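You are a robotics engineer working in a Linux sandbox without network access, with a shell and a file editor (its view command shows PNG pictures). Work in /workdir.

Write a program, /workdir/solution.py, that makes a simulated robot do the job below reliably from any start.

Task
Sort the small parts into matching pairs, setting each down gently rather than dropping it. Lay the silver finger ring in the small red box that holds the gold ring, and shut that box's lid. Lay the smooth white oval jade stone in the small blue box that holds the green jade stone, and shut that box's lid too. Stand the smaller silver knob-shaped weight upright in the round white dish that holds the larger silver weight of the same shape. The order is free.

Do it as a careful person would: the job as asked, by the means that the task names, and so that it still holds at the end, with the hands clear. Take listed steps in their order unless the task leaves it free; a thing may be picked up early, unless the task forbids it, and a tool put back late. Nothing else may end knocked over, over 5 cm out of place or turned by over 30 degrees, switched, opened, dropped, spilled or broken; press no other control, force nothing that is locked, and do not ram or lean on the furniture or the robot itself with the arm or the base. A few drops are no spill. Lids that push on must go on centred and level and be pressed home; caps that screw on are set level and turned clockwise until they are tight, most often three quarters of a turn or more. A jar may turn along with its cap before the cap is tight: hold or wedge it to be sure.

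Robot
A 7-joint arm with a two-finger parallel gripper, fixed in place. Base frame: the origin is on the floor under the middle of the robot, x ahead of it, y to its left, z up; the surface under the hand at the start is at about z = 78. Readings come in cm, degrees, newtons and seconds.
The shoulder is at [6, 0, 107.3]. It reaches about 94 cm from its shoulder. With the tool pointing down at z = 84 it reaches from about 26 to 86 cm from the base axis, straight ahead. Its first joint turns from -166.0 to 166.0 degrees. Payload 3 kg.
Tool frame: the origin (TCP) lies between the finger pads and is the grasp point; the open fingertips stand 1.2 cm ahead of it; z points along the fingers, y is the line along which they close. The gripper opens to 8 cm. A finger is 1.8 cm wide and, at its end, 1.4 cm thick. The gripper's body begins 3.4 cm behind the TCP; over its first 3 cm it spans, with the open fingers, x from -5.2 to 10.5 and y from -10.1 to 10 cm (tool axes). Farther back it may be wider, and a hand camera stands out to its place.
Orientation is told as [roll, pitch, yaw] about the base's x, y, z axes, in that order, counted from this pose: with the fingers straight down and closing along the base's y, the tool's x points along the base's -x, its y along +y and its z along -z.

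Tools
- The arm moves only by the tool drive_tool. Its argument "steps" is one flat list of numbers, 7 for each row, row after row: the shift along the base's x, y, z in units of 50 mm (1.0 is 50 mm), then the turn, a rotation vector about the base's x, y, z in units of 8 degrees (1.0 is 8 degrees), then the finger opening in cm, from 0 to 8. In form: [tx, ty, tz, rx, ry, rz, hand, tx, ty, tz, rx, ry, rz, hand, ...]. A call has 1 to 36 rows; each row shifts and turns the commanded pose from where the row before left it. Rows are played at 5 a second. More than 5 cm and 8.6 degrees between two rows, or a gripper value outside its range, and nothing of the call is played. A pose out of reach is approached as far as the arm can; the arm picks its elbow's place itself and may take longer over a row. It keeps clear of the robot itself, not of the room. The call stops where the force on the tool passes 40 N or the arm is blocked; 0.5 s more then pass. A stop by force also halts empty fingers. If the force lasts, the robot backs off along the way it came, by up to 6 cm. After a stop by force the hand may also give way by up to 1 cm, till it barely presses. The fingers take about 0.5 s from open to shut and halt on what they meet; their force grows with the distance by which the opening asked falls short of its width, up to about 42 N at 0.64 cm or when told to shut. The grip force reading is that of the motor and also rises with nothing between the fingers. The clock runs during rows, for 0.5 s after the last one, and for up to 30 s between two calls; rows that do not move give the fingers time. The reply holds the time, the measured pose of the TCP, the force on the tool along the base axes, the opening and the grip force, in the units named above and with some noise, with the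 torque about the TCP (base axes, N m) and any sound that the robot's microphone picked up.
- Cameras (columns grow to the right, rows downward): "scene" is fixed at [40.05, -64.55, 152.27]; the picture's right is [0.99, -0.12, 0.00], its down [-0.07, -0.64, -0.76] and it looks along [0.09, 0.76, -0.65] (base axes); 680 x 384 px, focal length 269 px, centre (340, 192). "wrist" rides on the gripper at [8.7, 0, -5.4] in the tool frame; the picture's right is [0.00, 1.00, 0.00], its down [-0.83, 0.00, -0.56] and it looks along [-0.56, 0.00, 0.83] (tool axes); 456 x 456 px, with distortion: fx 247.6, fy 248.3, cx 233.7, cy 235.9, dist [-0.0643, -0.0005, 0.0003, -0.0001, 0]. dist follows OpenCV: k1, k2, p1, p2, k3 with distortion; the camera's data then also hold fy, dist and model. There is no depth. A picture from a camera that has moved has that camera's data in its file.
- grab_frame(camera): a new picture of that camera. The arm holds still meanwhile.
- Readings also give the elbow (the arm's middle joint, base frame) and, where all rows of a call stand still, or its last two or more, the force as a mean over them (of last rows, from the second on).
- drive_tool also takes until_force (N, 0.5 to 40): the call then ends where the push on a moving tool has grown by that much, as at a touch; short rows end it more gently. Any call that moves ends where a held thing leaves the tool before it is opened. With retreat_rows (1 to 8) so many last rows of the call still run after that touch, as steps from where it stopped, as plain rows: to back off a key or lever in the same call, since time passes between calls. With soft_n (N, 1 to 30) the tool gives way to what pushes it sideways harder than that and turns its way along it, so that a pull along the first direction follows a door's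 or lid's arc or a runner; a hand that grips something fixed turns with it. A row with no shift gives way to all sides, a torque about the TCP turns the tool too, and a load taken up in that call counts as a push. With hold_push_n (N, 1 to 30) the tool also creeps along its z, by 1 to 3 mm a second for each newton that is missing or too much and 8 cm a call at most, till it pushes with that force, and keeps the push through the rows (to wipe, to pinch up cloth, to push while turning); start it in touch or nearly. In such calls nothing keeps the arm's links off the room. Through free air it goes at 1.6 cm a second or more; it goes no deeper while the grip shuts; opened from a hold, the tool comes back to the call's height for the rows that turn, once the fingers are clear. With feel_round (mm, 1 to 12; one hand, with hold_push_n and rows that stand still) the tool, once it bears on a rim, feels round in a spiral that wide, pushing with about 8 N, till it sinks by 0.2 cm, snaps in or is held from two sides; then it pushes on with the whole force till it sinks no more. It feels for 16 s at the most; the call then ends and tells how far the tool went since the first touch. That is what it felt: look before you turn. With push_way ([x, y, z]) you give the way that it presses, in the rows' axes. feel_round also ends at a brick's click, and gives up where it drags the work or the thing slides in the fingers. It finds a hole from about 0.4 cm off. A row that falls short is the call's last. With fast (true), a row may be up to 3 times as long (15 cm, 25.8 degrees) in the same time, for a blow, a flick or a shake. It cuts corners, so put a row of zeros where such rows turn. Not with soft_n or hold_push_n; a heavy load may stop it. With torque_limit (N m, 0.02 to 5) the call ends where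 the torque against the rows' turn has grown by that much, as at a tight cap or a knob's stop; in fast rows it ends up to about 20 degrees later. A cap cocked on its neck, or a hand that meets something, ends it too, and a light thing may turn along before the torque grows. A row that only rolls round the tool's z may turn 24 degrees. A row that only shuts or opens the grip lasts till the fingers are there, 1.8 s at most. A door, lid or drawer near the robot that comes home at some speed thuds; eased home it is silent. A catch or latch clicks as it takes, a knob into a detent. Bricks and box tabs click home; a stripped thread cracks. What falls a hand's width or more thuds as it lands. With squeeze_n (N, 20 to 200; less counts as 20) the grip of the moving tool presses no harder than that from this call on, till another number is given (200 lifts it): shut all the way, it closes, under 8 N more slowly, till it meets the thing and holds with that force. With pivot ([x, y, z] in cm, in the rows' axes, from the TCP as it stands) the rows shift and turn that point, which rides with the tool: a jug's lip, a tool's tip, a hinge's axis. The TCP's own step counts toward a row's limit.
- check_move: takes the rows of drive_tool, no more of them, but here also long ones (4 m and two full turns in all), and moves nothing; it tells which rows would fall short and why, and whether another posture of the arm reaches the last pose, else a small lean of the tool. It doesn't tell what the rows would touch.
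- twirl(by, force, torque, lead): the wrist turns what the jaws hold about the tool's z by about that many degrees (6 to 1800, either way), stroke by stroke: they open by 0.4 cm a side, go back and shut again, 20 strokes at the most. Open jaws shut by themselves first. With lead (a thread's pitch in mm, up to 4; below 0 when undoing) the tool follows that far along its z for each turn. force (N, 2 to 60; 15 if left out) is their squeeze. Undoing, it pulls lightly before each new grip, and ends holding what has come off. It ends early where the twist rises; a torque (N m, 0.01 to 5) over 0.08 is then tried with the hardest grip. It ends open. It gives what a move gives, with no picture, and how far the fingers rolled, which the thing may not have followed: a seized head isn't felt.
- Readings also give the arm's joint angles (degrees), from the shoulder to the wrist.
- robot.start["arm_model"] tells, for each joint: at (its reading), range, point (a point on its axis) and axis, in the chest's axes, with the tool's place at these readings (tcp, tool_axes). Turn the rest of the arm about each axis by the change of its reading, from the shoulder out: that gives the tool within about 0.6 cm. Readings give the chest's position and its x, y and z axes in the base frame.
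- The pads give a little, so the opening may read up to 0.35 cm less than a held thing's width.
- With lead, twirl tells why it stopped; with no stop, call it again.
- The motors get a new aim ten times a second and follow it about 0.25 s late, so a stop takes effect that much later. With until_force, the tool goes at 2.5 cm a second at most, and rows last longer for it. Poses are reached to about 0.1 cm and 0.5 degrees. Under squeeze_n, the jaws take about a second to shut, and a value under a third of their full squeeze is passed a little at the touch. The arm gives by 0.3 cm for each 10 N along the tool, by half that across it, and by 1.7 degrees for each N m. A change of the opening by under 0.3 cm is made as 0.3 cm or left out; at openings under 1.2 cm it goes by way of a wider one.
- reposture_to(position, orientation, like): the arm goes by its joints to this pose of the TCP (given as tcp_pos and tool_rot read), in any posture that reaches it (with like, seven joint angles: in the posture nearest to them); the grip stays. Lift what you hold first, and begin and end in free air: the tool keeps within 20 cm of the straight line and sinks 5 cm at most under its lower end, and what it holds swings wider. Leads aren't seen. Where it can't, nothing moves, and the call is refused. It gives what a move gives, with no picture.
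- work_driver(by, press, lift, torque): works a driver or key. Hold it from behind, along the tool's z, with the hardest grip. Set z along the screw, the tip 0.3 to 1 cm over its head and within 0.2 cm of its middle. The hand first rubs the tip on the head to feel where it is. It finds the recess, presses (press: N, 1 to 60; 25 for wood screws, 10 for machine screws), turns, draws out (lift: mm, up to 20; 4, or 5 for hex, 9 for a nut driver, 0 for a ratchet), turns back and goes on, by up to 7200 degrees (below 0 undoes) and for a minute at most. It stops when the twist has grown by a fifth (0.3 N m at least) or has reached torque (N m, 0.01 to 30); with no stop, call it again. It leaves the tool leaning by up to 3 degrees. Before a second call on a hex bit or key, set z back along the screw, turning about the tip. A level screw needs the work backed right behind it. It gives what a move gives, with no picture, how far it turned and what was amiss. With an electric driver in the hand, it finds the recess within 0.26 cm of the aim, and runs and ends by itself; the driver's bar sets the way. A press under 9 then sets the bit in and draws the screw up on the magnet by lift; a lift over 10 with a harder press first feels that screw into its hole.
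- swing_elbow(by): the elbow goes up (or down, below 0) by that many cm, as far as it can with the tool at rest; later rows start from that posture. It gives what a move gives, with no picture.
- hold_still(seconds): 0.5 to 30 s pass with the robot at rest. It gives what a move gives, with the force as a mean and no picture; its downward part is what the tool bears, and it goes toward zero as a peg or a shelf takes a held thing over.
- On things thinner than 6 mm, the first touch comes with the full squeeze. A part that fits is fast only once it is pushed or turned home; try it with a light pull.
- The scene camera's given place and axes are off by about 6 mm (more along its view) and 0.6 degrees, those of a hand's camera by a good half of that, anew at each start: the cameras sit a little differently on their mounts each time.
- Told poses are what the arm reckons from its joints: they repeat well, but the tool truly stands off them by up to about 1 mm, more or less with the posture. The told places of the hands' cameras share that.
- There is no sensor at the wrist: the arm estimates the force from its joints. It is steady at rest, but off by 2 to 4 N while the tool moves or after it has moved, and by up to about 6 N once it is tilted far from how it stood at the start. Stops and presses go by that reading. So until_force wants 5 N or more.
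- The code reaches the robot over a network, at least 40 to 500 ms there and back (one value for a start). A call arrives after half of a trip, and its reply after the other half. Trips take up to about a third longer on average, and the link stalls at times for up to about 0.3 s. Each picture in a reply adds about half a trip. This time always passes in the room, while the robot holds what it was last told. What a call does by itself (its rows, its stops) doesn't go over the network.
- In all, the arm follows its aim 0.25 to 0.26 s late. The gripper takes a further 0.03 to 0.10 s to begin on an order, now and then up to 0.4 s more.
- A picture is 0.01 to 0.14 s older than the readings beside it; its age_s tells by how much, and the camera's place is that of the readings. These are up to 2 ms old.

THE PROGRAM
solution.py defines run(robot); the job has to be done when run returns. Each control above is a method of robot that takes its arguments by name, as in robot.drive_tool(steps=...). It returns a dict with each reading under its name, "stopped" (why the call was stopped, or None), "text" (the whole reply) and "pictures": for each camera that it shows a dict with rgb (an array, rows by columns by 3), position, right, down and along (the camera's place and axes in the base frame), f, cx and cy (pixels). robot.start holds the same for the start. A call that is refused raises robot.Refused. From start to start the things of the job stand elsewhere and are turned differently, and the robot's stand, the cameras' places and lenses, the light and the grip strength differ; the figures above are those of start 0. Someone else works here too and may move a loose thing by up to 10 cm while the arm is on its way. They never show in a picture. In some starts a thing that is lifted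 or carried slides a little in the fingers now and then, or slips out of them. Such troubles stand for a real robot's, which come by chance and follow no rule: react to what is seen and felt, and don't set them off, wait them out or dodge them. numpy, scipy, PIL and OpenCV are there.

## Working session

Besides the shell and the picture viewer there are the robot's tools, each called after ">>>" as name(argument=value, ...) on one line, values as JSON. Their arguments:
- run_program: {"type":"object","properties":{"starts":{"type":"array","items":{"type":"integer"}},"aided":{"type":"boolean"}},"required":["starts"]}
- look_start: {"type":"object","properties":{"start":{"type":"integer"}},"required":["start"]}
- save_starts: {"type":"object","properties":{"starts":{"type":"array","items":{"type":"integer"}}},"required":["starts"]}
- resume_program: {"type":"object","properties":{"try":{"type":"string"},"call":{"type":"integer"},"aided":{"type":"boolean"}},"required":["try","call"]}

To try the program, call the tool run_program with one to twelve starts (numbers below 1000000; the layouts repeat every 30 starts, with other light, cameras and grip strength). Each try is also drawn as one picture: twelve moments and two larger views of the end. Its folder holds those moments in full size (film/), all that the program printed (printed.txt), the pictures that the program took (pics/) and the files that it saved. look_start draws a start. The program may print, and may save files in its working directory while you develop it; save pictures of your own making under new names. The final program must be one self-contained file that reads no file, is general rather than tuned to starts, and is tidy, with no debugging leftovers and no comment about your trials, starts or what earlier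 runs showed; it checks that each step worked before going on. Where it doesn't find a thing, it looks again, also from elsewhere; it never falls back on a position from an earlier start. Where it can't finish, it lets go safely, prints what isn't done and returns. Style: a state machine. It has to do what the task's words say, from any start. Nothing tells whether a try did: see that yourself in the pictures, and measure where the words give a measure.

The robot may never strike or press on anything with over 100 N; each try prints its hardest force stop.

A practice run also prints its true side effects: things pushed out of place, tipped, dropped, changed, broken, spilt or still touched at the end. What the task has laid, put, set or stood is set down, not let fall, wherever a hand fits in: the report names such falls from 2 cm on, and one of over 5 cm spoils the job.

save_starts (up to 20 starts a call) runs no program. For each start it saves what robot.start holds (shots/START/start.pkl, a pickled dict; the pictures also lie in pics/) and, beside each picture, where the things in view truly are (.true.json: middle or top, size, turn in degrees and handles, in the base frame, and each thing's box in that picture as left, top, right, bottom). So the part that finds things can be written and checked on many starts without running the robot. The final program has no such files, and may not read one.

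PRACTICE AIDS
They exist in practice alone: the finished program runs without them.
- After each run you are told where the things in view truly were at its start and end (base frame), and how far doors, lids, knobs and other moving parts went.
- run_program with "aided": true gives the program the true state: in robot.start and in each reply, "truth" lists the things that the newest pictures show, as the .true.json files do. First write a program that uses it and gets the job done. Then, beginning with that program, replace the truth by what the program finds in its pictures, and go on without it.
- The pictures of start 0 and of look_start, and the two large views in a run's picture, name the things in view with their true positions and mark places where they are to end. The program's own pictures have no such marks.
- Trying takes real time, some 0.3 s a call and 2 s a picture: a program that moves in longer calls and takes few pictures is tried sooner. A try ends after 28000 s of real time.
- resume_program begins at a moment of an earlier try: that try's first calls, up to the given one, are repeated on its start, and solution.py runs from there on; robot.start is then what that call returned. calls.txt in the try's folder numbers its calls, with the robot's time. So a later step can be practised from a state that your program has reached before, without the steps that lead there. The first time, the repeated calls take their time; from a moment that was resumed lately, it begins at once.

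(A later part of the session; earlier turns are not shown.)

```bash
cd /workdir && cat src/c_*.py
```

```text
# ---------------------------------------------------------------- vision

CAMERA_SEAT = np.array([8.66, 0.0, -5.41])
CAMERA_AXES = np.array([[0, 1, 0], [-0.827, 0, -0.562], [-0.562, 0, 0.827]]).T
OPEN_PADS = np.array([[0.12, -4.45, 0.16], [0.12, 4.45, 0.16]])   # middles of the pads with the jaws wide open
TINT_BANDS = np.array([0.05, 0.12, 0.2, 0.3])                     # either side of an outline, in radii


class View:
    """A wrist picture. `mount` is the shared correction (shift, rotation vector) of the camera's seat."""

    def __init__(self, picture, opening, mount, load=None):
        self.rgb, self.mount = picture["rgb"], mount
        self.told_origin = np.array(picture["position"], float)
        axes = np.array([picture["right"], picture["down"], picture["along"]], float).T
        self.told_axes = Rotation.from_matrix(axes).as_matrix()
        self.focal = np.array([picture["f"], picture.get("fy", picture["f"])])
        self.centre = np.array([picture["cx"], picture["cy"]])
        self.distortion = np.array(picture.get("dist", [0.0] * 5), float)
        self.apply_mount()
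        self.clear = self._beside_hand(opening, load)
        self.smooth = cv2.GaussianBlur(self.rgb.astype(np.float32), (0, 0), 0.9)
        self.smooth /= np.percentile(self.smooth[self.clear], 70, axis=0)
        self.layers = {}

    def apply_mount(self):
        self.origin = self.told_origin + self.told_axes @ self.mount[:3]
        self.axes = self.told_axes @ Rotation.from_rotvec(self.mount[3:]).as_matrix()

    def _beside_hand(self, opening, load):
        """Mask of the pixels that the hand does not cover."""
        covered = np.zeros(self.rgb.shape[:2], np.uint8)
        tip = block((-1.2, 1.2), (-0.3, 1.9), (-0.9, 1.7), COARSE)
        root = block((-1.4, 1.6), (-0.3, 3.2), (-3.4, -3.4), COARSE)
        finger = np.vstack([tip, root]) + [0, opening / 2, 0]
        for solid in [finger, finger * [1, -1, 1]] + ([] if load is None else [1.2 * load]):
            corners = self.project_hand(solid, self.mount).astype(np.int32)
            cv2.fillConvexPoly(covered, cv2.convexHull(corners), 1)
        covered[int(0.91 * len(covered)):] = 1
        return covered == 0

    def _pixels(self, local):
        flat = local[..., :2] / np.maximum(local[..., 2:], 1e-3)
        r2 = np.minimum((flat ** 2).sum(-1, keepdims=True), 3.5)
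        k1, k2 = self.distortion[:2]
        return (flat * (1 + r2 * (k1 + r2 * k2)) * self.focal + self.centre)

    def project(self, points):
        return self._pixels((points - self.origin) @ self.axes).astype(np.float32)

    def project_hand(self, points, mount):
        """Pixels of points given in the tool frame."""
        return self._pixels(((points - CAMERA_SEAT) @ CAMERA_AXES - mount[:3])
                            @ Rotation.from_rotvec(mount[3:]).as_matrix())

    def sights(self, pixels):
        """Unit rays through the pixels, in the camera's axes."""
        matrix = np.array([[self.focal[0], 0, self.centre[0]], [0, self.focal[1], self.centre[1]], [0, 0, 1]])
        flat = cv2.undistortPointsIter(np.asarray(pixels, float).reshape(-1, 1, 2), matrix, self.distortion,
                                       None, None, (cv2.TERM_CRITERIA_COUNT, 20, 0)).reshape(-1, 2)
        rays = np.column_stack([flat, np.ones(len(flat))])
        return rays / np.linalg.norm(rays, axis=1, keepdims=True)

    def paint(self, name):
        if name not in self.layers:
            tones = np.log(self.smooth + 0.05).transpose(2, 0, 1)
            self.layers[name] = np.where(self.clear, PAINTS[name](*tones), np.nan).astype(np.float32)
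        return self.layers[name]

    def edges(self, blur):
        """Per pixel (cos, sin) of twice the gradient's angle, of length near 1 on the crest of an edge."""
        blur = round(blur)
        if blur not in self.layers:
            gx, gy = (cv2.Sobel(self.smooth, cv2.CV_32F, dx, 1 - dx) / 8 for dx in (1, 0))
            xx, yy, xy = (gx * gx).mean(2), (gy * gy).mean(2), (gx * gy).mean(2)
            slope = np.sqrt(xx + yy) + 1e-6
            crest = cv2.dilate(slope, np.ones((3, 3))) * cv2.dilate(slope, np.ones((13, 13)))
            faint = 0.02 * (self.smooth.mean(2) + 0.15)
            layer = np.dstack([xx - yy, 2 * xy]) / (slope * np.sqrt(crest + faint ** 2))[..., None]
            if blur:
                layer = cv2.GaussianBlur(layer, (0, 0), blur) * np.float32(np.hypot(1, blur / 2))
            layer[~self.clear] = np.nan
            self.layers[blur] = layer
        return self.layers[blur]

    def without(self, things):
        """A copy of the picture with these things masked out."""
        covered, other = np.zeros(self.clear.shape, np.uint8), copy.copy(self)
        for thing in things:
            if thing.pose is not None and self.axes[:, 2] @ (thing.pose[:3] - self.origin) > 8:
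                cv2.fillConvexPoly(covered, cv2.convexHull(self.project(thing.points()).astype(np.int32)), 1)
        other.clear, other.layers = self.clear & (cv2.dilate(covered, disk(2)) == 0), {}
        return other

    def shows(self, point, radius=0.0):
        """Whether the level disc round the point is in the picture and clear of the hand."""
        marks = point + radius * np.vstack([np.zeros(3), heading(np.arange(0, 360, 45))])
        return bool(np.isfinite(sample(self.paint("any"), self.project(marks[None]))).all())


def sample(layer, pixels):
    """The layer's values at a table of pixels; NaN outside the picture."""
    return cv2.remap(layer, pixels.astype(np.float32), None, cv2.INTER_LINEAR, borderValue=(np.nan,) * 3)


def pad_pixels(views):
    """Middles of the two black finger pads, which stay sharp in the mean of many pictures."""
    grey, middles = np.mean([view.smooth.mean(2) for view in views], axis=0), []
    for u, v in views[0].project_hand(OPEN_PADS, np.zeros(6)).astype(int):
        patch = grey[v - 50:v + 50, u - 50:u + 50]
        dark = patch < 0.55 * np.percentile(patch, 10) + 0.45 * np.percentile(patch, 65)
        dark = cv2.morphologyEx(dark.astype(np.uint8), cv2.MORPH_OPEN, np.ones((5, 5)))
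        _, labels, _, centroids = cv2.connectedComponentsWithStats(dark)
        middles.append(centroids[np.bincount(labels[40:60, 40:60].ravel(), minlength=2)[1:].argmax() + 1] + [u - 50, v - 50])
    return np.array(middles)


def feature_pairs(views):
    """For features seen in two pictures: the pictures' indices (n, 2) and the rays to them (n, 2, 3)."""
    sift, features, pairs, rays = cv2.SIFT_create(contrastThreshold=0.015), {}, [], []
    for index, view in enumerate(views):
        grey = np.clip(170 * view.smooth.mean(2), 0, 255).astype(np.uint8)
        keys, codes = sift.detectAndCompute(grey, cv2.erode(view.clear.astype(np.uint8), np.ones((15, 15))))
        if len(keys) > 2:
            features[index] = view.sights([np.subtract(key.pt, 0.25) for key in keys]), codes
    for i, j in itertools.combinations(features, 2):
        if 3 < np.linalg.norm(views[i].origin - views[j].origin) < 45:
            for best, second in cv2.BFMatcher().knnMatch(features[i][1], features[j][1], k=2):
                if best.distance < 0.75 * second.distance:
                    pairs.append((i, j))
                    rays.append((features[i][0][best.queryIdx], features[j][0][best.trainIdx]))
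    return np.reshape(pairs, (-1, 2)).astype(int), np.reshape(rays, (-1, 2, 3))


def calibrate(views, mount):
    """Corrects `mount` so that the pads show where they are and the rays to each feature meet."""
    pads, (pairs, rays) = pad_pixels(views), feature_pairs(views)
    axes = np.array([view.told_axes for view in views])[pairs]
    origins = np.array([view.told_origin for view in views])[pairs]
    doubt = np.array([0.3, 0.3, 0.4, 0.006, 0.006, 0.006])

    def residuals(guess, scale):
        world = np.einsum("nkij,nkj->nki", axes, rays @ Rotation.from_rotvec(guess[3:]).as_matrix().T)
        ends = origins + axes @ guess[:3]
        normals = np.cross((ends[:, 1] - ends[:, 0])[:, None], world)
        miss = views[0].focal[0] * (normals[:, 0] * world[:, 1]).sum(1) / np.linalg.norm(normals, axis=(1, 2))
        return np.concatenate([0.3 * miss / np.hypot(1, miss / scale), guess / doubt,
                               4 * (views[0].project_hand(OPEN_PADS, guess) - pads).ravel()])

    for scale in (3.0, 1.0):
        mount[:] = least_squares(residuals, mount, x_scale=doubt, args=(scale,)).x
    for view in views:
        view.apply_mount()


def alignment(view, pixels, along, blur):
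    """From -1 to 1: whether edges at the pixels run in the directions `along`."""
    twice = 2 * np.arctan2(along[..., 1], along[..., 0])
    found = sample(view.edges(blur), pixels)
    return -found[..., 0] * np.cos(twice) - found[..., 1] * np.sin(twice)


def rim_marks(pixels):
    """The pixels' convex hull, evenly spread points on it and its direction at these."""
    hull = cv2.convexHull(pixels)[:, 0]
    loop = np.vstack([hull, hull[:1]])
    length = np.concatenate([[0], np.cumsum(np.linalg.norm(np.diff(loop, axis=0), axis=1))])
    marks = (np.arange(32)[:, None] + [0.3, 0.7]) / 32 * length[-1]
    ends = np.stack([np.interp(marks, length, loop[:, 0]), np.interp(marks, length, loop[:, 1])], -1)
    return hull, ends.mean(1), ends[:, 1] - ends[:, 0]


def outline_scores(shape, view, pose, shifts, blur):
    """How well the picture shows the shape's outline and paints at `pose` moved by each of `shifts`."""
    middle = pose[:3] + shape.level * UP
    offsets = (view.project(middle + shifts) - view.project(middle))[:, None]
    blur *= view.focal[0] / np.linalg.norm(middle - view.origin)

    def around(paint, points, centre, *scales):
        return sample(view.paint(paint), np.vstack([centre + scale * (points - centre) for scale in scales]) + offsets)

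    hulls, edges, paints = [], [], []
    for solid, paint, scale in shape.solids:
        hull, points, along = rim_marks(view.project(placed(solid, pose)))
        free = [all(cv2.pointPolygonTest(other, tuple(point), True) < -0.5 for other in hulls) for point in points]
        hulls.append(hull)
        if any(free):
            edges.append(alignment(view, points[free] + offsets, along[free], blur))
            inside = around(paint or shape.ground, points[free], points.mean(0), scale)
            paints.append(np.nan_to_num(inside, nan=0.85).mean(1))
    edges = np.hstack(edges)
    outline = np.nansum(edges, axis=1) / np.where(np.isfinite(edges), 1.0, 0.3).sum(1)
    points = rim_marks(np.vstack(hulls))[1]
    if shape.tint:
        inner, outer = (around("tint", points, points.mean(0), *(1 + side * TINT_BANDS)) for side in (-1, 1))
        greener = np.nan_to_num(inner - outer).reshape(len(shifts), len(TINT_BANDS), -1).mean(1)
        outline = np.tanh(greener / shape.tint).mean(1) * (0.45 + 0.9 * outline)
    ground = np.nan_to_num(around(shape.ground, points, points.mean(0), 1.35), nan=0.7).mean(1)
    return outline * (0.15 + 0.85 * np.min(paints, axis=0)) * (0.1 + 0.9 * ground ** 2)


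def fit(shape, views, pose, slack, yaw_slack=180):
    """The best (score, pose) of the shape within about `slack` of `pose`; of several pictures, two must bear it out."""
    step = min(max(0.12 * shape.radius, slack / 12), 0.5)
    yaw_step = 15 if shape.period else 0
    half = min(yaw_slack, shape.period / 2)
    sideways, turns, score = span(-slack, slack, step), span(-half, half, 15), 0.0
    for _ in range(5):
        shifts = lattice(sideways, sideways, [0])
        scores = np.array([[outline_scores(shape, view, pose + [0, 0, 0, angle], shifts, 0.6 * step)
                            for angle in turns] for view in views])
        i, j = np.unravel_index(np.argmax(scores.mean(0)), scores.shape[1:])
        pose, score = pose + [*shifts[j], turns[i]], np.sort(scores[:, i, j])[-2:][0]
        step, yaw_step = step / 2, yaw_step / 2
        sideways, turns = step * np.arange(-3, 4), np.unique(yaw_step * np.arange(-1, 2))
    return score, pose


def tray_fit(shape, view, point, yaw, cell=0.07):
    """The best (score, pose) of a tray that has this yaw and reaches to near the point; its rim is a thin bright line."""
    x, y = (np.arange(-half, half, cell) for half in 2 * TRAY_HALF + 3)
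    grid = placed(lattice(x, y, [shape.level]), [*point[:2], TABLE, yaw]).reshape(len(x), -1, 3)
    shade, crest = sample(view.paint("shade"), view.project(grid)), np.round((TRAY_HALF - 0.18) / cell).astype(int)
    totals = 0
    for across, along in ((0, np.array([1, 0])), (1, np.array([0, 1]))):
        line = cv2.GaussianBlur(shade, tuple(1 + 8 * along), 3)
        before, after = (line - np.roll(line, side, across) for side in (-4, 4))
        ridge = np.tanh(6 * np.minimum(before, after) + 1.5 * (before + after))
        sums = cv2.blur(np.dstack([np.nan_to_num(ridge), np.where(np.isnan(ridge), 0.5, 1)]),
                        tuple(1 + 2 * crest[1 - across] * along)) * crest[1 - across]
        totals = totals + np.roll(sums, crest[across], across) + np.roll(sums, -crest[across], across)
    within = (np.abs(x[:, None]) < TRAY_HALF[0] + 3) & (np.abs(y) < TRAY_HALF[1] + 3)
    scores = within * totals[..., 0] / totals[..., 1]
    best = np.unravel_index(scores.argmax(), scores.shape)
    return scores[best], np.array([*grid[best][:2], TABLE, yaw])


def blots(shape, view, foot, allowed, most):
    """Up to `most` places where the picture shows a round outline, or a patch of paint, of the shape's size."""
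    cell = min(shape.radius / 4, 0.4)
    ticks = np.arange(-28, 28, cell)
    below = view.origin + 10 * view.axes[:, 2] * [1, 1, 0]
    grid = lattice(below[0] + ticks, below[1] + ticks, [foot + shape.level]).reshape(len(ticks), -1, 3)
    ways = heading(np.arange(0, 360, 18))
    if shape.paint:
        patch = np.nan_to_num(sample(view.paint(shape.paint), view.project(grid)))
        strength = cv2.GaussianBlur(patch, (0, 0), 0.6 * shape.radius / cell)
    else:
        middles, strength = view.project(grid), 0.0
        per_cm = [view.project(grid + axis) - middles for axis in np.eye(3)[:2]]
        for x, y, _ in ways:
            rim = view.project(grid + shape.radius * np.array([x, y, 0]))
            strength += np.nan_to_num(alignment(view, rim, x * per_cm[1] - y * per_cm[0], 2)) / len(ways)
    size = round(shape.radius / cell)
    ranks = strength * (strength == maximum_filter(strength, 2 * size))
    if shape.paint:                             # an open lid makes a patch much longer than its box
        ranks[::size, ::size] += 0.3 * strength[::size, ::size]
    spots = grid[ranks > 0.15][np.argsort(-ranks[ranks > 0.15])] - shape.level * UP
    return list(spots[allowed(spots)][:most])


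def nearest_views(shape, views, spot):
    """The three nearest of the pictures that would show the shape at the spot."""
    showing = [view for view in views if view.shows(spot[:3] + shape.level * UP, min(shape.radius, 1.5))]
    return sorted(showing, key=lambda view: spacing(view.origin, spot))[:3]


def search(shape, views, foot, allowed, most=14):
    """All fits of the shape at the blots that two of the pictures show, as (score, pose)."""
    tried, finds = [], []
    for spot in (spot for view in views for spot in blots(shape, view, foot, allowed, most)):
        showing = nearest_views(shape, views, spot)
        if len(showing) > 1 and all(spacing(spot, other) > 0.6 * shape.radius for other in tried):
            tried.append(spot)
            finds.append(fit(shape, showing, np.append(spot, 0), shape.radius if shape.paint else 0.8 * shape.radius))
    return finds
```

```bash
cd /workdir && cat src/d_*.py src/e_*.py
```

```text
# ---------------------------------------------------------------- the arm

SQUEEZE = 20
UPPER_ARM, FOREARM, FOREARM_KINK, WRIST_OFFSET, FLANGE = 32.66, 39.28, np.radians(12.1), 8.8, 20.7


def posture(poses):
    """At the tool poses, with the elbow up: the wrist's distance from the shoulder, and its twist off mid-range."""
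    poses = np.atleast_2d(poses)
    lean, ahead = np.radians(poses[:, 4:]), heading(poses[:, 3])
    along, front = ahead * np.sin(lean) - UP * np.cos(lean), ahead * np.cos(lean) + UP * np.sin(lean)
    side = np.cross(front, along)
    wrist = flange = poses[:, :3] - FLANGE * along - SHOULDER
    for _ in range(3):
        reach = np.linalg.norm(wrist, axis=1, keepdims=True)
        bend = np.arccos(np.clip((reach ** 2 + FOREARM ** 2 - UPPER_ARM ** 2) / (2 * FOREARM * reach), -1, 1))
        slope = bend + FOREARM_KINK - np.arcsin(wrist[:, 2:] / reach)
        forearm = heading(azimuth(wrist + SHOULDER)) * np.cos(slope) - UP * np.sin(slope)
        twist = np.arctan2(-(forearm * side).sum(1), (forearm * front).sum(1))[:, None]
        wrist = flange - WRIST_OFFSET * (front * np.cos(twist) - side * np.sin(twist))
    return np.linalg.norm(wrist, axis=1), wrapped(np.degrees(twist[:, 0]), poses[:, 3] - azimuth(poses)) - 45


def strain(poses):
    """Cost of the arm's posture at the tool poses; infinite where it cannot take them."""
    reach, twist = np.abs(posture(poses))
    swing = 20 * ramp(reach, 68, 62)           # a bent arm gains twist by swinging its elbow
    possible = (reach < 71.5) & (twist < 162 + swing) & (spacing(poses, SHOULDER) > 25)
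    return np.where(possible, 1.5 * np.maximum(reach - 70.4, 0) + 0.08 * np.maximum(twist - 150, 0), np.inf)


def tool_pose(position, yaw, lean=0.0):
    """A tool pose with the yaw counted the way the wrist can turn to it."""
    twist = posture([*position[:3], yaw, lean])[1][0]
    return np.array([*position[:3], yaw + wrapped(twist) - twist, lean])


def raised(pose, height):
    return np.array([*pose[:2], height, *pose[3:]])


def between(a, b, shift, angle):
    """The poses after a on the way to b, at most `shift` and `angle` apart."""
    count = max(1, np.linalg.norm((b - a)[:3]) / shift, np.linalg.norm((b - a)[3:]) / angle)
    return np.linspace(a, b, int(np.ceil(count)) + 1)[1:]


class Arm:
    def __init__(self, robot):
        self.robot, self.reading = robot, robot.start
        self.mount = np.zeros(6)
        self.opening = 8.0          # as last commanded
        self.load = None            # points of the held part in the tool frame
        self.clicks = 0
        self._adopt_reading()

    def _adopt_reading(self):
        """Takes the measured pose as the one that the next rows start from."""
        position = self.reading["tcp_pos"]
        self.axes = turn("xyz", self.reading["tool_rot"]) @ tool_axes(0, 0)
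        yaw = np.degrees(np.arctan2(-self.axes[0, 1], self.axes[1, 1]))
        yaw = wrapped(yaw, azimuth(position) - self.reading["joint angles"][6])
        self.pose = np.array([*position, yaw, np.degrees(np.arcsin(self.axes[:, 2] @ heading(yaw)))])

    @property
    def width(self):
        return self.reading["gripper_width"]

    def _call(self, control, **arguments):
        try:
            self.reading = control(**arguments)
        except self.robot.Refused as refusal:
            raise Setback(f"the robot refused: {refusal}") from refusal
        self.clicks += "click" in self.reading["text"]

    def _play(self, poses, **options):
        """Drives through the poses; False if the robot stopped before the last."""
        for first in range(0, len(poses), 36):
            rows, position, axes = [], self.pose[:3], self.axes
            for pose in poses[first:first + 36]:
                spin = Rotation.from_matrix(tool_axes(*pose[3:]) @ axes.T).as_rotvec(degrees=True)
                rows += [*(pose[:3] - position) / 5, *spin / 8, self.opening]
                position, axes = pose[:3], tool_axes(*pose[3:])
            self._call(self.robot.drive_tool, steps=[float(value) for value in rows], squeeze_n=SQUEEZE, **options)
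            self._adopt_reading()
            if self.reading["stopped"] or np.linalg.norm(position - self.pose[:3]) > 0.6:
                return False
            self.pose += 0.6 * (pose - self.pose)       # each move ends a little off at random
            self.axes = tool_axes(*self.pose[3:])
        return True

    def _through(self, goals, pace, angle=7.0):
        ends = [self.pose, *goals]
        return np.vstack([between(a, b, pace, angle) for a, b in zip(ends, ends[1:])])

    def move(self, *goals, pace=3.0):
        """Moves through the goals, `pace` cm a row."""
        if not self._play(self._through(goals, pace)):
            raise Setback(self.reading["stopped"] or "the arm fell short of its goal")

    def feel(self, *goals, force=6, pace=0.3):
        """Moves through the goals until the tool meets something; True if it did."""
        return not self._play(self._through(goals, pace), until_force=force)

    def rise(self, height):
        """Goes straight up, after a touch too."""
        if self.pose[2] < height - 2:
            self._play(self._through([raised(self.pose, self.pose[2] + 2)], 0.7))
            if np.linalg.norm(self.pose[:3] - self.reading["tcp_pos"]) > 0.2:
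                self._adopt_reading()
        if self.pose[2] < height:
            self.move(raised(self.pose, height), pace=2.0)

    def grip(self, opening):
        if opening != self.opening:
            self.opening = float(np.clip(opening, 0, 8))
            self._play([self.pose] * 2)

    def reposture(self, goal):
        """Goes to a nearby goal in free air: by the joints, which keeps the elbow up, or else straight."""
        like = np.array(self.reading["joint angles"])
        like[::2] = azimuth(goal), 0, 0, azimuth(goal) - goal[3]
        try:
            self._call(self.robot.reposture_to, position=goal[:3].tolist(), like=like.tolist(),
                       orientation=[0.0, -float(goal[4]), float(wrapped(goal[3]))])
            self._adopt_reading()
        except Setback:
            self.move(goal)

    def cruise(self, *goals):
        """Makes a long move in legs, undoing the sideways drift of the elbow, which would shorten the reach."""
        for goal in self._through(goals, 22, 90):
            self.move(goal, pace=3.0 if self.load is None else 2.0)
            if abs(self.reading["joint angles"][2]) > 22 and abs(posture(goal)[1][0]) < 145:
                self._call(self.robot.swing_elbow, by=15)

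    def look(self):
        picture = self.robot.grab_frame(camera="wrist")["pictures"]["wrist"]
        return View(picture, self.width, self.mount, self.load)


# ---------------------------------------------------------------- the scene

NEAR = 16       # a thing that has been moved is searched for this far around


def bench_edge(views):
    """The bench's front edge as a pose: its point nearest to the shoulder, x along it and y into the bench."""
    distances, along = np.arange(15, 65, 0.5), np.arange(-45, 46, 3.0)
    line = lattice(along, distances, [0]).reshape(len(along), -1, 3)
    foot, best = np.array([*SHOULDER[:2], TABLE]), (-np.inf, None)
    shades = [np.where(view.clear, np.log(view.smooth.mean(2) + 0.05), np.nan) for view in views]
    for yaw in np.arange(-180, 180):
        points = placed(line, [*foot, yaw])
        shade = np.vstack([sample(layer, view.project(points)) for view, layer in zip(views, shades)])
        rises = np.nansum(np.tanh(shade[:, 2:] - shade[:, :-2]), axis=0)
        if rises.max() > best[0]:
            best = rises.max(), np.array([*foot + distances[rises.argmax() + 1] * heading(yaw + 90), yaw])
    return best[1]


def stereo_points(views):
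    """Points in space from a row of equally turned pictures, each checked against both its neighbours."""
    matcher = cv2.StereoSGBM_create(0, 192, 5, P1=200, P2=1600, disp12MaxDiff=1, uniquenessRatio=10,
                                    speckleWindowSize=60, speckleRange=2, mode=cv2.STEREO_SGBM_MODE_HH)
    focal, (rows, columns) = views[0].focal[0], views[0].clear.shape
    right = views[-1].origin - views[0].origin
    right *= np.sign(right @ views[0].axes[:, 0]) / np.linalg.norm(right)
    down = np.cross(views[0].axes[:, 2], right)
    v, u = np.indices((rows, columns))[..., None]
    rays = ((u - columns / 2) * right + (v - rows / 2) * down) / focal + np.cross(right, down)
    pixels = [view.project(view.origin + rays) for view in views]
    greys = [np.clip(200 * np.sqrt(np.nan_to_num(sample(view.smooth, uv)).mean(2)), 0, 255).astype(np.uint8)
             for view, uv in zip(views, pixels)]

    def nearness(i, j):
        base = (views[j].origin - views[i].origin) @ right
        flip = 1 if base > 0 else -1
        pair = [np.pad(greys[k][:, ::flip], ((0, 0), (192, 0))) for k in (i, j)]
        return matcher.compute(*pair)[:, 192:][:, ::flip] / 16 / abs(base)

    points = [np.empty((0, 3))]
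    for i in range(1, len(views) - 1):
        a, b = nearness(i, i - 1), nearness(i, i + 1)
        textured = cv2.blur(np.abs(cv2.Sobel(greys[i], cv2.CV_32F, 1, 0)), (3, 3)) > 20
        good = (a > 2) & (np.abs(a - b) < 0.2) & textured & np.isfinite(sample(views[i].paint("any"), pixels[i]))
        points.append(views[i].origin + rays[good] * (2 * focal / (a + b)[good])[:, None])
    return np.vstack(points)


def black_points(views, edge):
    """Points of the large bodies on the bench that are black from everywhere, and so too dark for stereo."""
    size = 161, 40, 19
    points = placed(lattice(*map(np.arange, size)) + [-80, 0, 4], edge).reshape(size[0], -1, 3)
    black = np.array([sample(view.paint("black"), view.project(points)) for view in views])
    bodies, _ = label((((black > 0.5).sum(0) >= 2) & ~(black < 0.5).any(0)).reshape(size))
    solid = np.isin(bodies, [body for body in np.unique(bodies[..., 0]) if body and (bodies == body).sum() > 150])
    core = cv2.erode(solid.any(2).astype(np.uint8), disk(4)) > 0
    solid[core] = True
    return points.reshape(*size, 3)[solid]


@dataclass(eq=False)
class Pairing:
    """One part of the job: `part` goes into `holder`, beside its `mate`."""
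    part: Thing
    holder: Thing
    mate: Thing
    has_lid: bool = True
    inside: bool = False
    shut: bool = False
    setbacks: int = 0
    nudges: int = 0
    fell: bool = False                              # the part has slipped out from some height
    lost_at: np.ndarray = None                      # where it went missing, until that place has been searched
    misses: list = field(default_factory=list)      # tool poses at which the fingers met something

    @property
    def done(self):
        return self.inside and (self.shut or not self.has_lid)


class Scene:
    """What is known of the bench."""

    def __init__(self):
        def box(name, paint):
            return Thing(name, [box_shape(paint, angle) for angle in (LID_OPEN, 0, 80, 55, 25)])

        self.pairings = [
            Pairing(Thing("white jade", [jade_shape((3.2, 1.9, 1.1), "white", 0.02)]),
                    box("blue box", "blue"), Thing("green jade", [jade_shape((3.0, 2.2, 1.0), "green", 0.15)])),
            Pairing(Thing("silver ring", [ring_shape("silver", "sapphire")]),
                    box("red box", "red"), Thing("gold ring", [ring_shape("gold", "green")])),
            Pairing(Thing("small weight", [weight_shape(1.0), fallen_weight_shape()]),
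                    Thing("white dish", [dish_shape()]), Thing("large weight", [weight_shape(1.24)]), has_lid=False)]
        self.holders = [pairing.holder for pairing in self.pairings]
        self.parts = [pairing.part for pairing in self.pairings]
        self.tray = Thing("tray", [tray_shape()])
        self.things = self.holders + self.parts + [pairing.mate for pairing in self.pairings] + [self.tray]
        self.edge = None
        self.fixtures = np.empty((0, 3))
        self.shadows = np.empty((0, 3))      # space beside black bodies that may or may not be taken
        self.litter = np.empty((0, 3))       # small things round the part that was last looked at
        self.bare = np.empty((0, 3))         # spots where a part could be set down
        self.untouched = []                  # pictures from before anything was taken up

    def on_bench(self, points):
        """Points in the frame of the bench's edge."""
        return (np.asarray(points)[..., :3] - self.edge[:3]) @ turn("z", self.edge[3])

    def points(self, without=()):
        things = [thing for thing in self.things if thing.pose is not None and thing not in without]
        return np.vstack([self.fixtures] + [thing.points() for thing in things])

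    def drop_risk(self, points, holder):
        """How bad it would be to lose a part above each of the points, on its way to the holder."""
        wrong = [other.pose for other in self.holders if other is not holder and other.pose is not None]
        return ramp(self.on_bench(points)[:, 1], 14, 2) + sum(2 * ramp(spacing(points, pose), 10, 5) for pose in wrong)

    def note_fixtures(self, views):
        """Keeps everything tall that is not one of the holders."""
        def tall(points):
            return points[(points[:, 2] > TABLE + 2) & (self.on_bench(points)[:, 1] > 0) & (spacing(points, SHOULDER) < 110)]

        self.shadows = tall(black_points(views, self.edge))
        self.fixtures = np.vstack([tall(stereo_points(views)), self.shadows[self.shadows[:, 2] > TABLE + 17]])
        self.fixtures[self.fixtures[:, 2] > TABLE + 17, 2] = TABLE + 50     # their tops were out of sight
        for holder in self.holders:
            if holder.pose is not None:
                self._single_out(holder)

    def _single_out(self, thing):
        """Drops the points that belong to the thing from the fixtures."""
        tree, margin = cKDTree(thing.points()), 1.2 if thing in self.parts else 2.5
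        self.fixtures, self.shadows = (points[tree.query(points, distance_upper_bound=margin)[0] > margin]
                                       for points in (self.fixtures, self.shadows))

    def note_surroundings(self, part, view):
        """Keeps the tray round a stone, and whatever is coloured or dark next to the part."""
        if part.shape.smooth:
            fits = [tray_fit(self.tray.shapes[0], view, part.pose, self.edge[3] + off) for off in span(-6, 6, 1)]
            self._accept(self.tray, [(score / shape.least, pose, shape) for score, pose in fits for shape in self.tray.shapes])
        view = view.without([part, *self.holders])
        spots = block((-6, 6), (-6, 6), (0.5, 0.5)).reshape(121, 121, 3) + part.pose[:3]
        patches = (sample(view.paint("litter"), view.project(spots)) > 0.5).astype(np.uint8)
        self.litter = spots[cv2.morphologyEx(patches, cv2.MORPH_OPEN, disk(3)) > 0] + 0.7 * UP

    def note_bare_spots(self, views):
        """Keeps the pictures, and the places that look blank in most of those that show them."""
        self.untouched = views
        spots = placed(lattice(span(-60, 60, 3), span(9, 33, 3), [0]), self.edge)
        patches = spots[:, None] + block((-3, 3), (-3, 3), (0, 0), 0.3)
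        contrast = np.array([np.ptp(sample(view.paint("shade"), view.project(patches)), axis=1) for view in views])
        self.bare = spots[(contrast < 0.3).sum(0) > (contrast > 0.3).sum(0)]

    def ground(self, point):
        """Height of what a part at the point lies on."""
        tray = self.tray.pose
        on_tray = tray is not None and (np.abs((point[:3] - tray[:3]) @ turn("z", tray[3]))[:2] < TRAY_HALF).all()
        return TABLE + FLOOR * on_tray

    def _may_lie(self, thing, spots):
        fine = (self.on_bench(spots)[:, 1] > -1) & (spacing(spots, SHOULDER) < 93)
        for other in self.holders + self.parts:
            if other is not thing and other.pose is not None:
                fine &= spacing(spots, other.pose) > other.shape.radius
        return fine

    def sightings(self, thing, views, shapes, near=None):
        """Where the thing seems to be, anywhere or close to a point: (merit, pose, shape), the best first."""
        def allowed(spots):
            return self._may_lie(thing, spots) & (True if near is None else spacing(spots, near) < NEAR)

        def is_new(score, pose, shape):
            before = nearest_views(shape, self.untouched, pose)
            return score > shape.least and (not before or fit(shape, before, pose, 0.4, 0)[0] < 0.3 * score)

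        is_part = thing in self.parts
        finds = [(score / shape.least, pose, shape) for shape in shapes
                 for score, pose in search(shape, views, TABLE + 0.2 * is_part, allowed)
                 if allowed(pose[None])[0] and (not (is_part and shape.tilt) or is_new(score, pose, shape))]
        return sorted(finds, key=lambda find: -find[0])

    def _accept(self, thing, finds):
        merit, pose, shape = max(finds, key=lambda find: find[0], default=(0, None, None))
        if merit >= 1:
            thing.pose, thing.shape = pose, shape
        return merit >= 1

    def find(self, thing, views, near=None, shapes=None):
        """Searches the pictures for the thing, as it last looked unless `shapes` are given."""
        if not self._accept(thing, self.sightings(thing, views, shapes or [thing.shape or thing.shapes[0]], near)):
            return False
        if thing in self.parts:
            views = nearest_views(thing.shape, views, thing.pose) or views
            self.note_surroundings(thing, views[0])
            thing.pose[2] = self.ground(thing.pose)
            self.refit(thing, views)
        self._single_out(thing)
        return True

    def refit(self, thing, views, shapes=None):
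        """Fits the thing anew about where it was; less proof is asked for where it has stayed in place."""
        fits = [(*fit(shape, views, thing.pose, 1.2, 30), shape) for shape in shapes or [thing.shape]]
        return self._accept(thing, [(score / shape.least * (1.5 if spacing(pose, thing.pose) < 0.4 else 1), pose, shape)
                                    for score, pose, shape in fits])

    def still_there(self, thing, view):
        score, pose = fit(thing.shape, [view], thing.pose, 1.0, 0)
        return score > 0.6 * thing.shape.least and spacing(pose, thing.pose) < 0.75

    def find_inside(self, thing, holder, view):
        """Searches the holder's floor for the thing."""
        finds = []
        for shape in thing.shapes:
            shape = replace(shape, ground=holder.shape.paint or "any", tint=shape.tint * (thing not in self.parts), least=0.18)
            score, pose = fit(shape, [view], holder.pose + [0, 0, FLOOR, 0], 2.3)
            finds.append((score / shape.least, pose, shape))
        return self._accept(thing, finds)
```

```bash
cd /workdir && cat src/f_*.py
```

```text
# ---------------------------------------------------------------- planning

# Clearances that are tried, and what it costs to go without each.
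FINGER_MARGINS, FINGER_COSTS = np.array([0.1, 0.2, 0.3, 0.5, 0.8]), np.array([np.inf, 3, 1.5, 0.7, 0.3])
BODY_MARGINS, BODY_COSTS = np.array([0.6, 1.2, 1.8, 2.8, 5.2]), np.array([np.inf, 3, 2, 1.2, 0.5])
BODY_HEADROOM = np.array([0.35, 0.7, 1.1, 1.5, 1.5])
CRUISE = TABLE + 15          # the tool's height on its way, clear of the open lids
CLOSE_LOOK = 5.0             # the last picture is taken this far above a goal
TIP_GAP = 0.08               # between the fingertips and the ground in a grasp
LEANS = (0, 5, 10, 15, 20, 25, -10, -15, -20, -25, -30, -35, -40, -45)


class Relief:
    """Height maps of a cloud of points, one for each margin by which it is grown sideways."""

    def __init__(self, points, cell, margins):
        points = points if len(points) else TABLE * UP[None]
        self.cell, self.corner = cell, points[:, :2].min(0) - margins[-1] - 1
        cells = np.round((points[:, :2] - self.corner) / cell).astype(int)
        top = np.full(cells.max(0) + int((margins[-1] + 1) / cell), TABLE, np.float32)
        np.maximum.at(top, tuple(cells.T), points[:, 2].astype(np.float32))
        self.size = top.shape
        self.maps = np.stack([cv2.dilate(top, disk(margin / cell)).ravel() for margin in margins])

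    def lowest(self, underside, positions, yaw):
        """Per position and margin, the lowest tool height at which `underside` stays above the map."""
        middles = ((np.asarray(positions)[:, :2] - self.corner) / self.cell + 0.5).astype(np.float32)
        offsets = (underside @ turn("z", yaw).T / self.cell).astype(np.float32)
        x, y = (np.clip(middles[:, k, None] + offsets[:, k], 0, self.size[k] - 1).astype(int) for k in (0, 1))
        return (self.maps.take(x * self.size[1] + y, axis=1) - underside[:, 2].astype(np.float32)).max(2).T


def underside(points, lean, cell):
    """The lowest of the tool-frame points in each cell of the ground, with the tool at yaw 0."""
    points = points @ tool_axes(0, lean).T
    cells = np.floor(points[:, :2] / cell).astype(int) @ [1, 1000]
    order = np.lexsort((points[:, 2] - 0.01 * np.abs(points[:, :2]).sum(1), cells))
    return points[order[np.unique(cells[order], return_index=True)[1]]]


@functools.lru_cache(maxsize=None)
def body_underside(lean):
    return underside(HAND_BODY, lean, 1.0)


@functools.lru_cache(maxsize=None)
def finger_underside(lean, opening):
    return underside(np.vstack(fingers(opening, 0.15)), lean, 0.25)


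@functools.lru_cache(maxsize=None)
def gap_underside(lean, opening):
    return underside(block((-0.9, 0.9), (-opening / 2, opening / 2), (-0.7, 1.2), 0.15), lean, 0.25)


def tip_depth(lean):
    """How far the fingertips' lowest edge lies below the TCP."""
    return 1.2 * np.cos(np.radians(lean)) + 0.9 * abs(np.sin(np.radians(lean)))


def pad_span(lean, bite):
    """The pads' level cross-section `bite` above their lowest edge: how far its middle lies ahead of the TCP, its length."""
    sin, cos = abs(np.sin(np.radians(lean))), np.cos(np.radians(lean))
    length = min(bite / max(sin, 0.01), 1.8) / cos
    return np.sign(lean) * (1.2 * sin - 0.9 * cos - bite * sin / cos + length / 2), length


def settling(part, tool):
    """By how much the closing jaws would turn the part: an oval stone lines up with them, unless taken by its ends."""
    askew = skew(part.pose, tool)
    return askew if part.shape.smooth and abs(askew) < 60 else 0


def needs_squaring(part, tool):
    """Whether the part lies so askew between strongly leaning pads that they would squeeze it out."""
    return abs(tool[4]) > 17 and abs(settling(part, tool)) > 17


def righting(part, tool):
    """The change of the tool's lean that would bring the held part upright."""
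    return part.shape.tilt * round(heading(part.pose[3]) @ heading(tool[3])) * (abs(skew(part.pose, tool)) < 8)


@dataclass(order=True)
class Plan:
    cost: float
    pose: np.ndarray = field(compare=False)
    opening: float = field(compare=False, default=0.0)
    width: float = field(compare=False, default=0.0)       # of what the jaws are to close on


class Planner:
    """Chooses tool poses and routes in the scene as it stands, for a tool that is now at `start`."""

    def __init__(self, scene, start):
        self.scene, self.start, points = scene, start, scene.points()
        self.fine, self.coarse = Relief(points, 0.1, FINGER_MARGINS), Relief(points, 0.3, BODY_MARGINS)
        self.others = Relief(scene.points(without=scene.parts), 0.1, [0.1])
        self.shadows, self.litter = Relief(scene.shadows, 0.5, [1.0]), Relief(scene.litter, 0.1, [0.1, 0.4])

    def hand_cost(self, poses):
        """Cost of the posture and of the hand's body being close to things, for equally turned poses."""
        body = body_underside(round(poses[0, 4]))
        tight = poses[:, 2:3] < self.coarse.lowest(body, poses, poses[0, 3]) + BODY_HEADROOM
        doubtful = poses[:, 2] < self.shadows.lowest(body, poses, poses[0, 3])[:, 0]
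        effort = 0.003 * abs(poses[0, 3] - self.start[3]) + 0.05 * abs(poses[0, 4])
        awkward = np.maximum(strain(poses), np.minimum(strain(poses * [1, 1, 0, 1, 1] + [0, 0, CRUISE, 0, 0]), 4))
        return awkward + np.where(tight, BODY_COSTS, 0).sum(1) + 2.5 * doubtful + effort

    def finger_cost(self, poses, opening):
        """Cost of the fingers being close to things, or of anything but a part lying between them."""
        def touches(relief, shape):
            return poses[:, 2:3] < relief.lowest(shape(round(poses[0, 4]), round(opening, 1)), poses, poses[0, 3])

        littered = touches(self.litter, finger_underside) | touches(self.litter, gap_underside)
        tight = touches(self.fine, finger_underside) | touches(self.others, gap_underside)
        return np.where(tight, FINGER_COSTS, 0).sum(1) + littered @ [12, 3]

    def grasp(self, part, lean, grip, misses):
        """The best way to take the part at this lean and with this one of its grips, unlike the ways that failed."""
        best, shape, (level, tips, grip_cost) = Plan(np.inf, None), part.shape, grip
        middle, length = pad_span(lean, level - tips - TIP_GAP)
        middle -= 0.25 * shape.smooth * np.sign(lean) * ramp(abs(lean), 8, 18)
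        offsets = lattice(np.array([0, -0.25, 0.25]) * ramp(length, 1.3, 1.8), [0, -0.15, 0.15], [0])
        hold_cost = grip_cost + (2 + 2 * shape.smooth) * max(1.8 - length, 0) + np.abs(offsets) @ [2, 2, 0]
        offsets += [-middle, 0, tips + TIP_GAP + tip_depth(lean)]
        for angle, awkwardness in shape.grip_turns:
            poses = np.tile(tool_pose(part.pose, part.pose[3] + angle, lean), (len(offsets), 1))
            poses[:, :3] = placed(offsets, poses[0])
            repeats = sum(ramp(abs(skew(poses[0], miss)), 50, 0) for miss in misses if spacing(miss, poses[0]) < 2)
            costs = awkwardness + hold_cost + 6 * repeats + 3 * needs_squaring(part, poses[0]) + self.hand_cost(poses)
            width = 2 * np.abs(shape.surface @ heading(angle + 90)).max()
            for spare in (0.5, 0.7, 1.1, 1.8) if costs.min() < best.cost else ():
                total = costs + self.finger_cost(poses, width + spare)
                best = min(best, Plan(total.min(), poses[total.argmin()], round(width + spare, 1), width))
        return best

    def release(self, holder, load, lean, level):
        """The best pose for letting go of `load` in the holder; `level` asks that it stands on the floor."""
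        best, width = Plan(np.inf, None), np.ptp(load[:, 1])
        part, hand = underside(load, lean, 0.25), finger_underside(lean, round(width + 0.45, 1))
        resting = holder.pose[2] + FLOOR - part[:, 2].min()
        ticks = np.arange(-2.4, 2.41, 0.15)
        spots = placed(lattice(ticks, ticks, [0]), holder.pose)
        for angle in np.arange(0, 360, 7.5):
            poses = np.tile(tool_pose(raised(holder.pose, resting), holder.pose[3] + angle, lean), (len(spots), 1))
            poses[:, :2] = spots[:, :2] - (part.mean(0) @ turn("z", poses[0, 3]).T)[:2]
            if self.hand_cost(poses[::61] + [0, 0, 1.2, 0, 0]).min() >= best.cost:
                continue
            alone = self.fine.lowest(part, poses, poses[0, 3])
            fits = alone[:, 0] < resting + (0.05 if level else 1.0)
            if not fits.any():
                continue
            poses, alone = poses[fits], alone[fits]
            heights = np.maximum(alone, self.fine.lowest(hand, poses, poses[0, 3]))
            drops = heights - resting
            costs = np.append(np.cumsum(FINGER_COSTS[:0:-1])[::-1], 0) + 3 * drops + 2 * (alone[:, :1] - resting)
            costs[drops > (0.05 if level else 1.25)] = np.inf
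            poses[:, 2] = heights[np.arange(len(poses)), costs.argmin(1)] + 0.15
            total = costs.min(1) + 0.05 * spacing(poses, holder.pose)
            if total.min() < best.cost:
                poses, total = poses[total < best.cost], total[total < best.cost]
                total += self.hand_cost(poses)
                best = min(best, Plan(total.min(), poses[total.argmin()]))
        return best

    def park(self, load, lean, spots):
        """The best pose for setting `load` down on one of the spots, with room round it for the next grasp."""
        best, part = Plan(np.inf, None), underside(load, lean, 0.25)
        spots = spots[self.coarse.lowest(np.zeros((1, 3)), spots, 0)[:, -2] <= TABLE]
        crowding = (self.coarse.lowest(6 * heading(np.arange(0, 360, 30)), spots, 0) > TABLE + 1.5).sum(1)
        remoteness = 0.1 * np.abs(spacing(spots, SHOULDER) - 55) + 0.05 * spacing(spots, self.start)
        for yaw in np.arange(-300, 330, 15) if len(spots) else ():
            poses = np.tile([0, 0, TABLE - part[:, 2].min(), yaw, lean], (len(spots), 1))
            poses[:, :2] = spots[:, :2]
            total = self.hand_cost(poses) + crowding + remoteness
            best = min(best, Plan(total.min(), poses[total.argmin()]))
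        return best

    def lid_push(self, box):
        """The best pose for the shut fingers to start pushing the box's lid from."""
        best = Plan(np.inf, None)
        for angle, lean in itertools.product(range(0, 360, 15), (0, 10, 20, -10, -20)):
            path = lid_path(box, tool_pose(box.pose, box.pose[3] + angle, lean))
            facing = 1 - np.sin(np.radians(angle))
            cost = self.hand_cost(path[:1])[0] + self.finger_cost(path[:1], 0)[0] + strain(path).max() + 0.6 * facing
            best = min(best, Plan(cost + (self.hand_cost(path).max() > 1e9) * 5, path[0]))
        return best

    def vantage(self, point, used):
        """A pose for looking down on the point, with the camera away from the places `used` before."""
        best = Plan(np.inf, None)
        for yaw, lean, offset in itertools.product(range(0, 360, 15), (0, -15, 15), (3, 7, 12, 18)):
            camera = raised(point, CRUISE)[:3] - offset * heading(yaw)
            pose = tool_pose(raised(camera - tool_axes(yaw, lean) @ CAMERA_SEAT, CRUISE), yaw, lean)
            stale = sum(max(0, 9 - spacing(camera, other)) for other in used)
            best = min(best, Plan(self.hand_cost(pose[None])[0] + 0.15 * offset + stale, pose))
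        return best

    def route(self, goal, holder=None):
        """The poses to go through from the start to the goal at cruising height, with a part if it is for a holder."""
        start, best = self.start, (np.inf, None)
        middle = (start + goal) / 2
        inward, aside = (np.append(heading(angle), [0, 0]) for angle in (azimuth(middle), azimuth(SHOULDER + (goal - start)[:3]) + 90))
        spots = [start, goal] + [end - pull * inward for end in (start, middle, goal) for pull in (-8, 8, 18)]
        spots += [middle + pull * aside for pull in (-14, -7, 7, 14) if holder]
        routes = [[goal]] + [[np.append(spot[:3], start[3:]), np.append(spot[:3], goal[3:]), goal] for spot in spots]
        for stops in routes:
            ends = [start, *stops]
            poses = np.vstack([between(a, b, 3, 12) for a, b in zip(ends, ends[1:])])
            lowest = np.vstack([self.coarse.lowest(body_underside(5 * round(pose[4] / 5)), [pose], pose[3])
                                for pose in poses])
            tight = np.where(poses[:, 2:3] < lowest + BODY_HEADROOM, np.minimum(BODY_COSTS, 100), 0).sum(1)
            risk = self.scene.drop_risk(poses, holder).sum() if holder else 0
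            cost = tight.max() + 0.2 * tight.sum() + min(strain(poses).max(), 40) + 0.05 * len(poses) + 0.5 * risk
            best = min(best, (cost, stops), key=lambda option: option[0])
        if best[0] > 100:
            raise Setback("there is no free way")
        return best[1]


def lid_path(box, tool):
    """Poses, turned like `tool`, that lead the shut fingertips along the arc of the lid's back."""
    corners = block((-0.9, 0.9), (-1.4, 1.4), (1.2, 1.2), COARSE) @ tool_axes(tool[3] - box.pose[3], tool[4]).T
    leading = corners[np.argmin(corners[:, 1] + corners[:, 2])] * [0, 1, 1]
    arc = [turn("x", -angle) @ [0, -6.0, LID_TOP] + HINGE for angle in span(min(box.shape.tilt, 90), 4, 5)]
    behind = turn("x", -box.shape.tilt) @ [0, -8.6, 0.95] + HINGE
    start = [0, behind[1] + 0.9, arc[0][2]] if box.shape.tilt > 75 else arc[0] + UP
    positions = placed(np.array([start, *arc]) - leading, box.pose)
    return np.column_stack([positions, np.tile(tool[3:], (len(positions), 1))])
```

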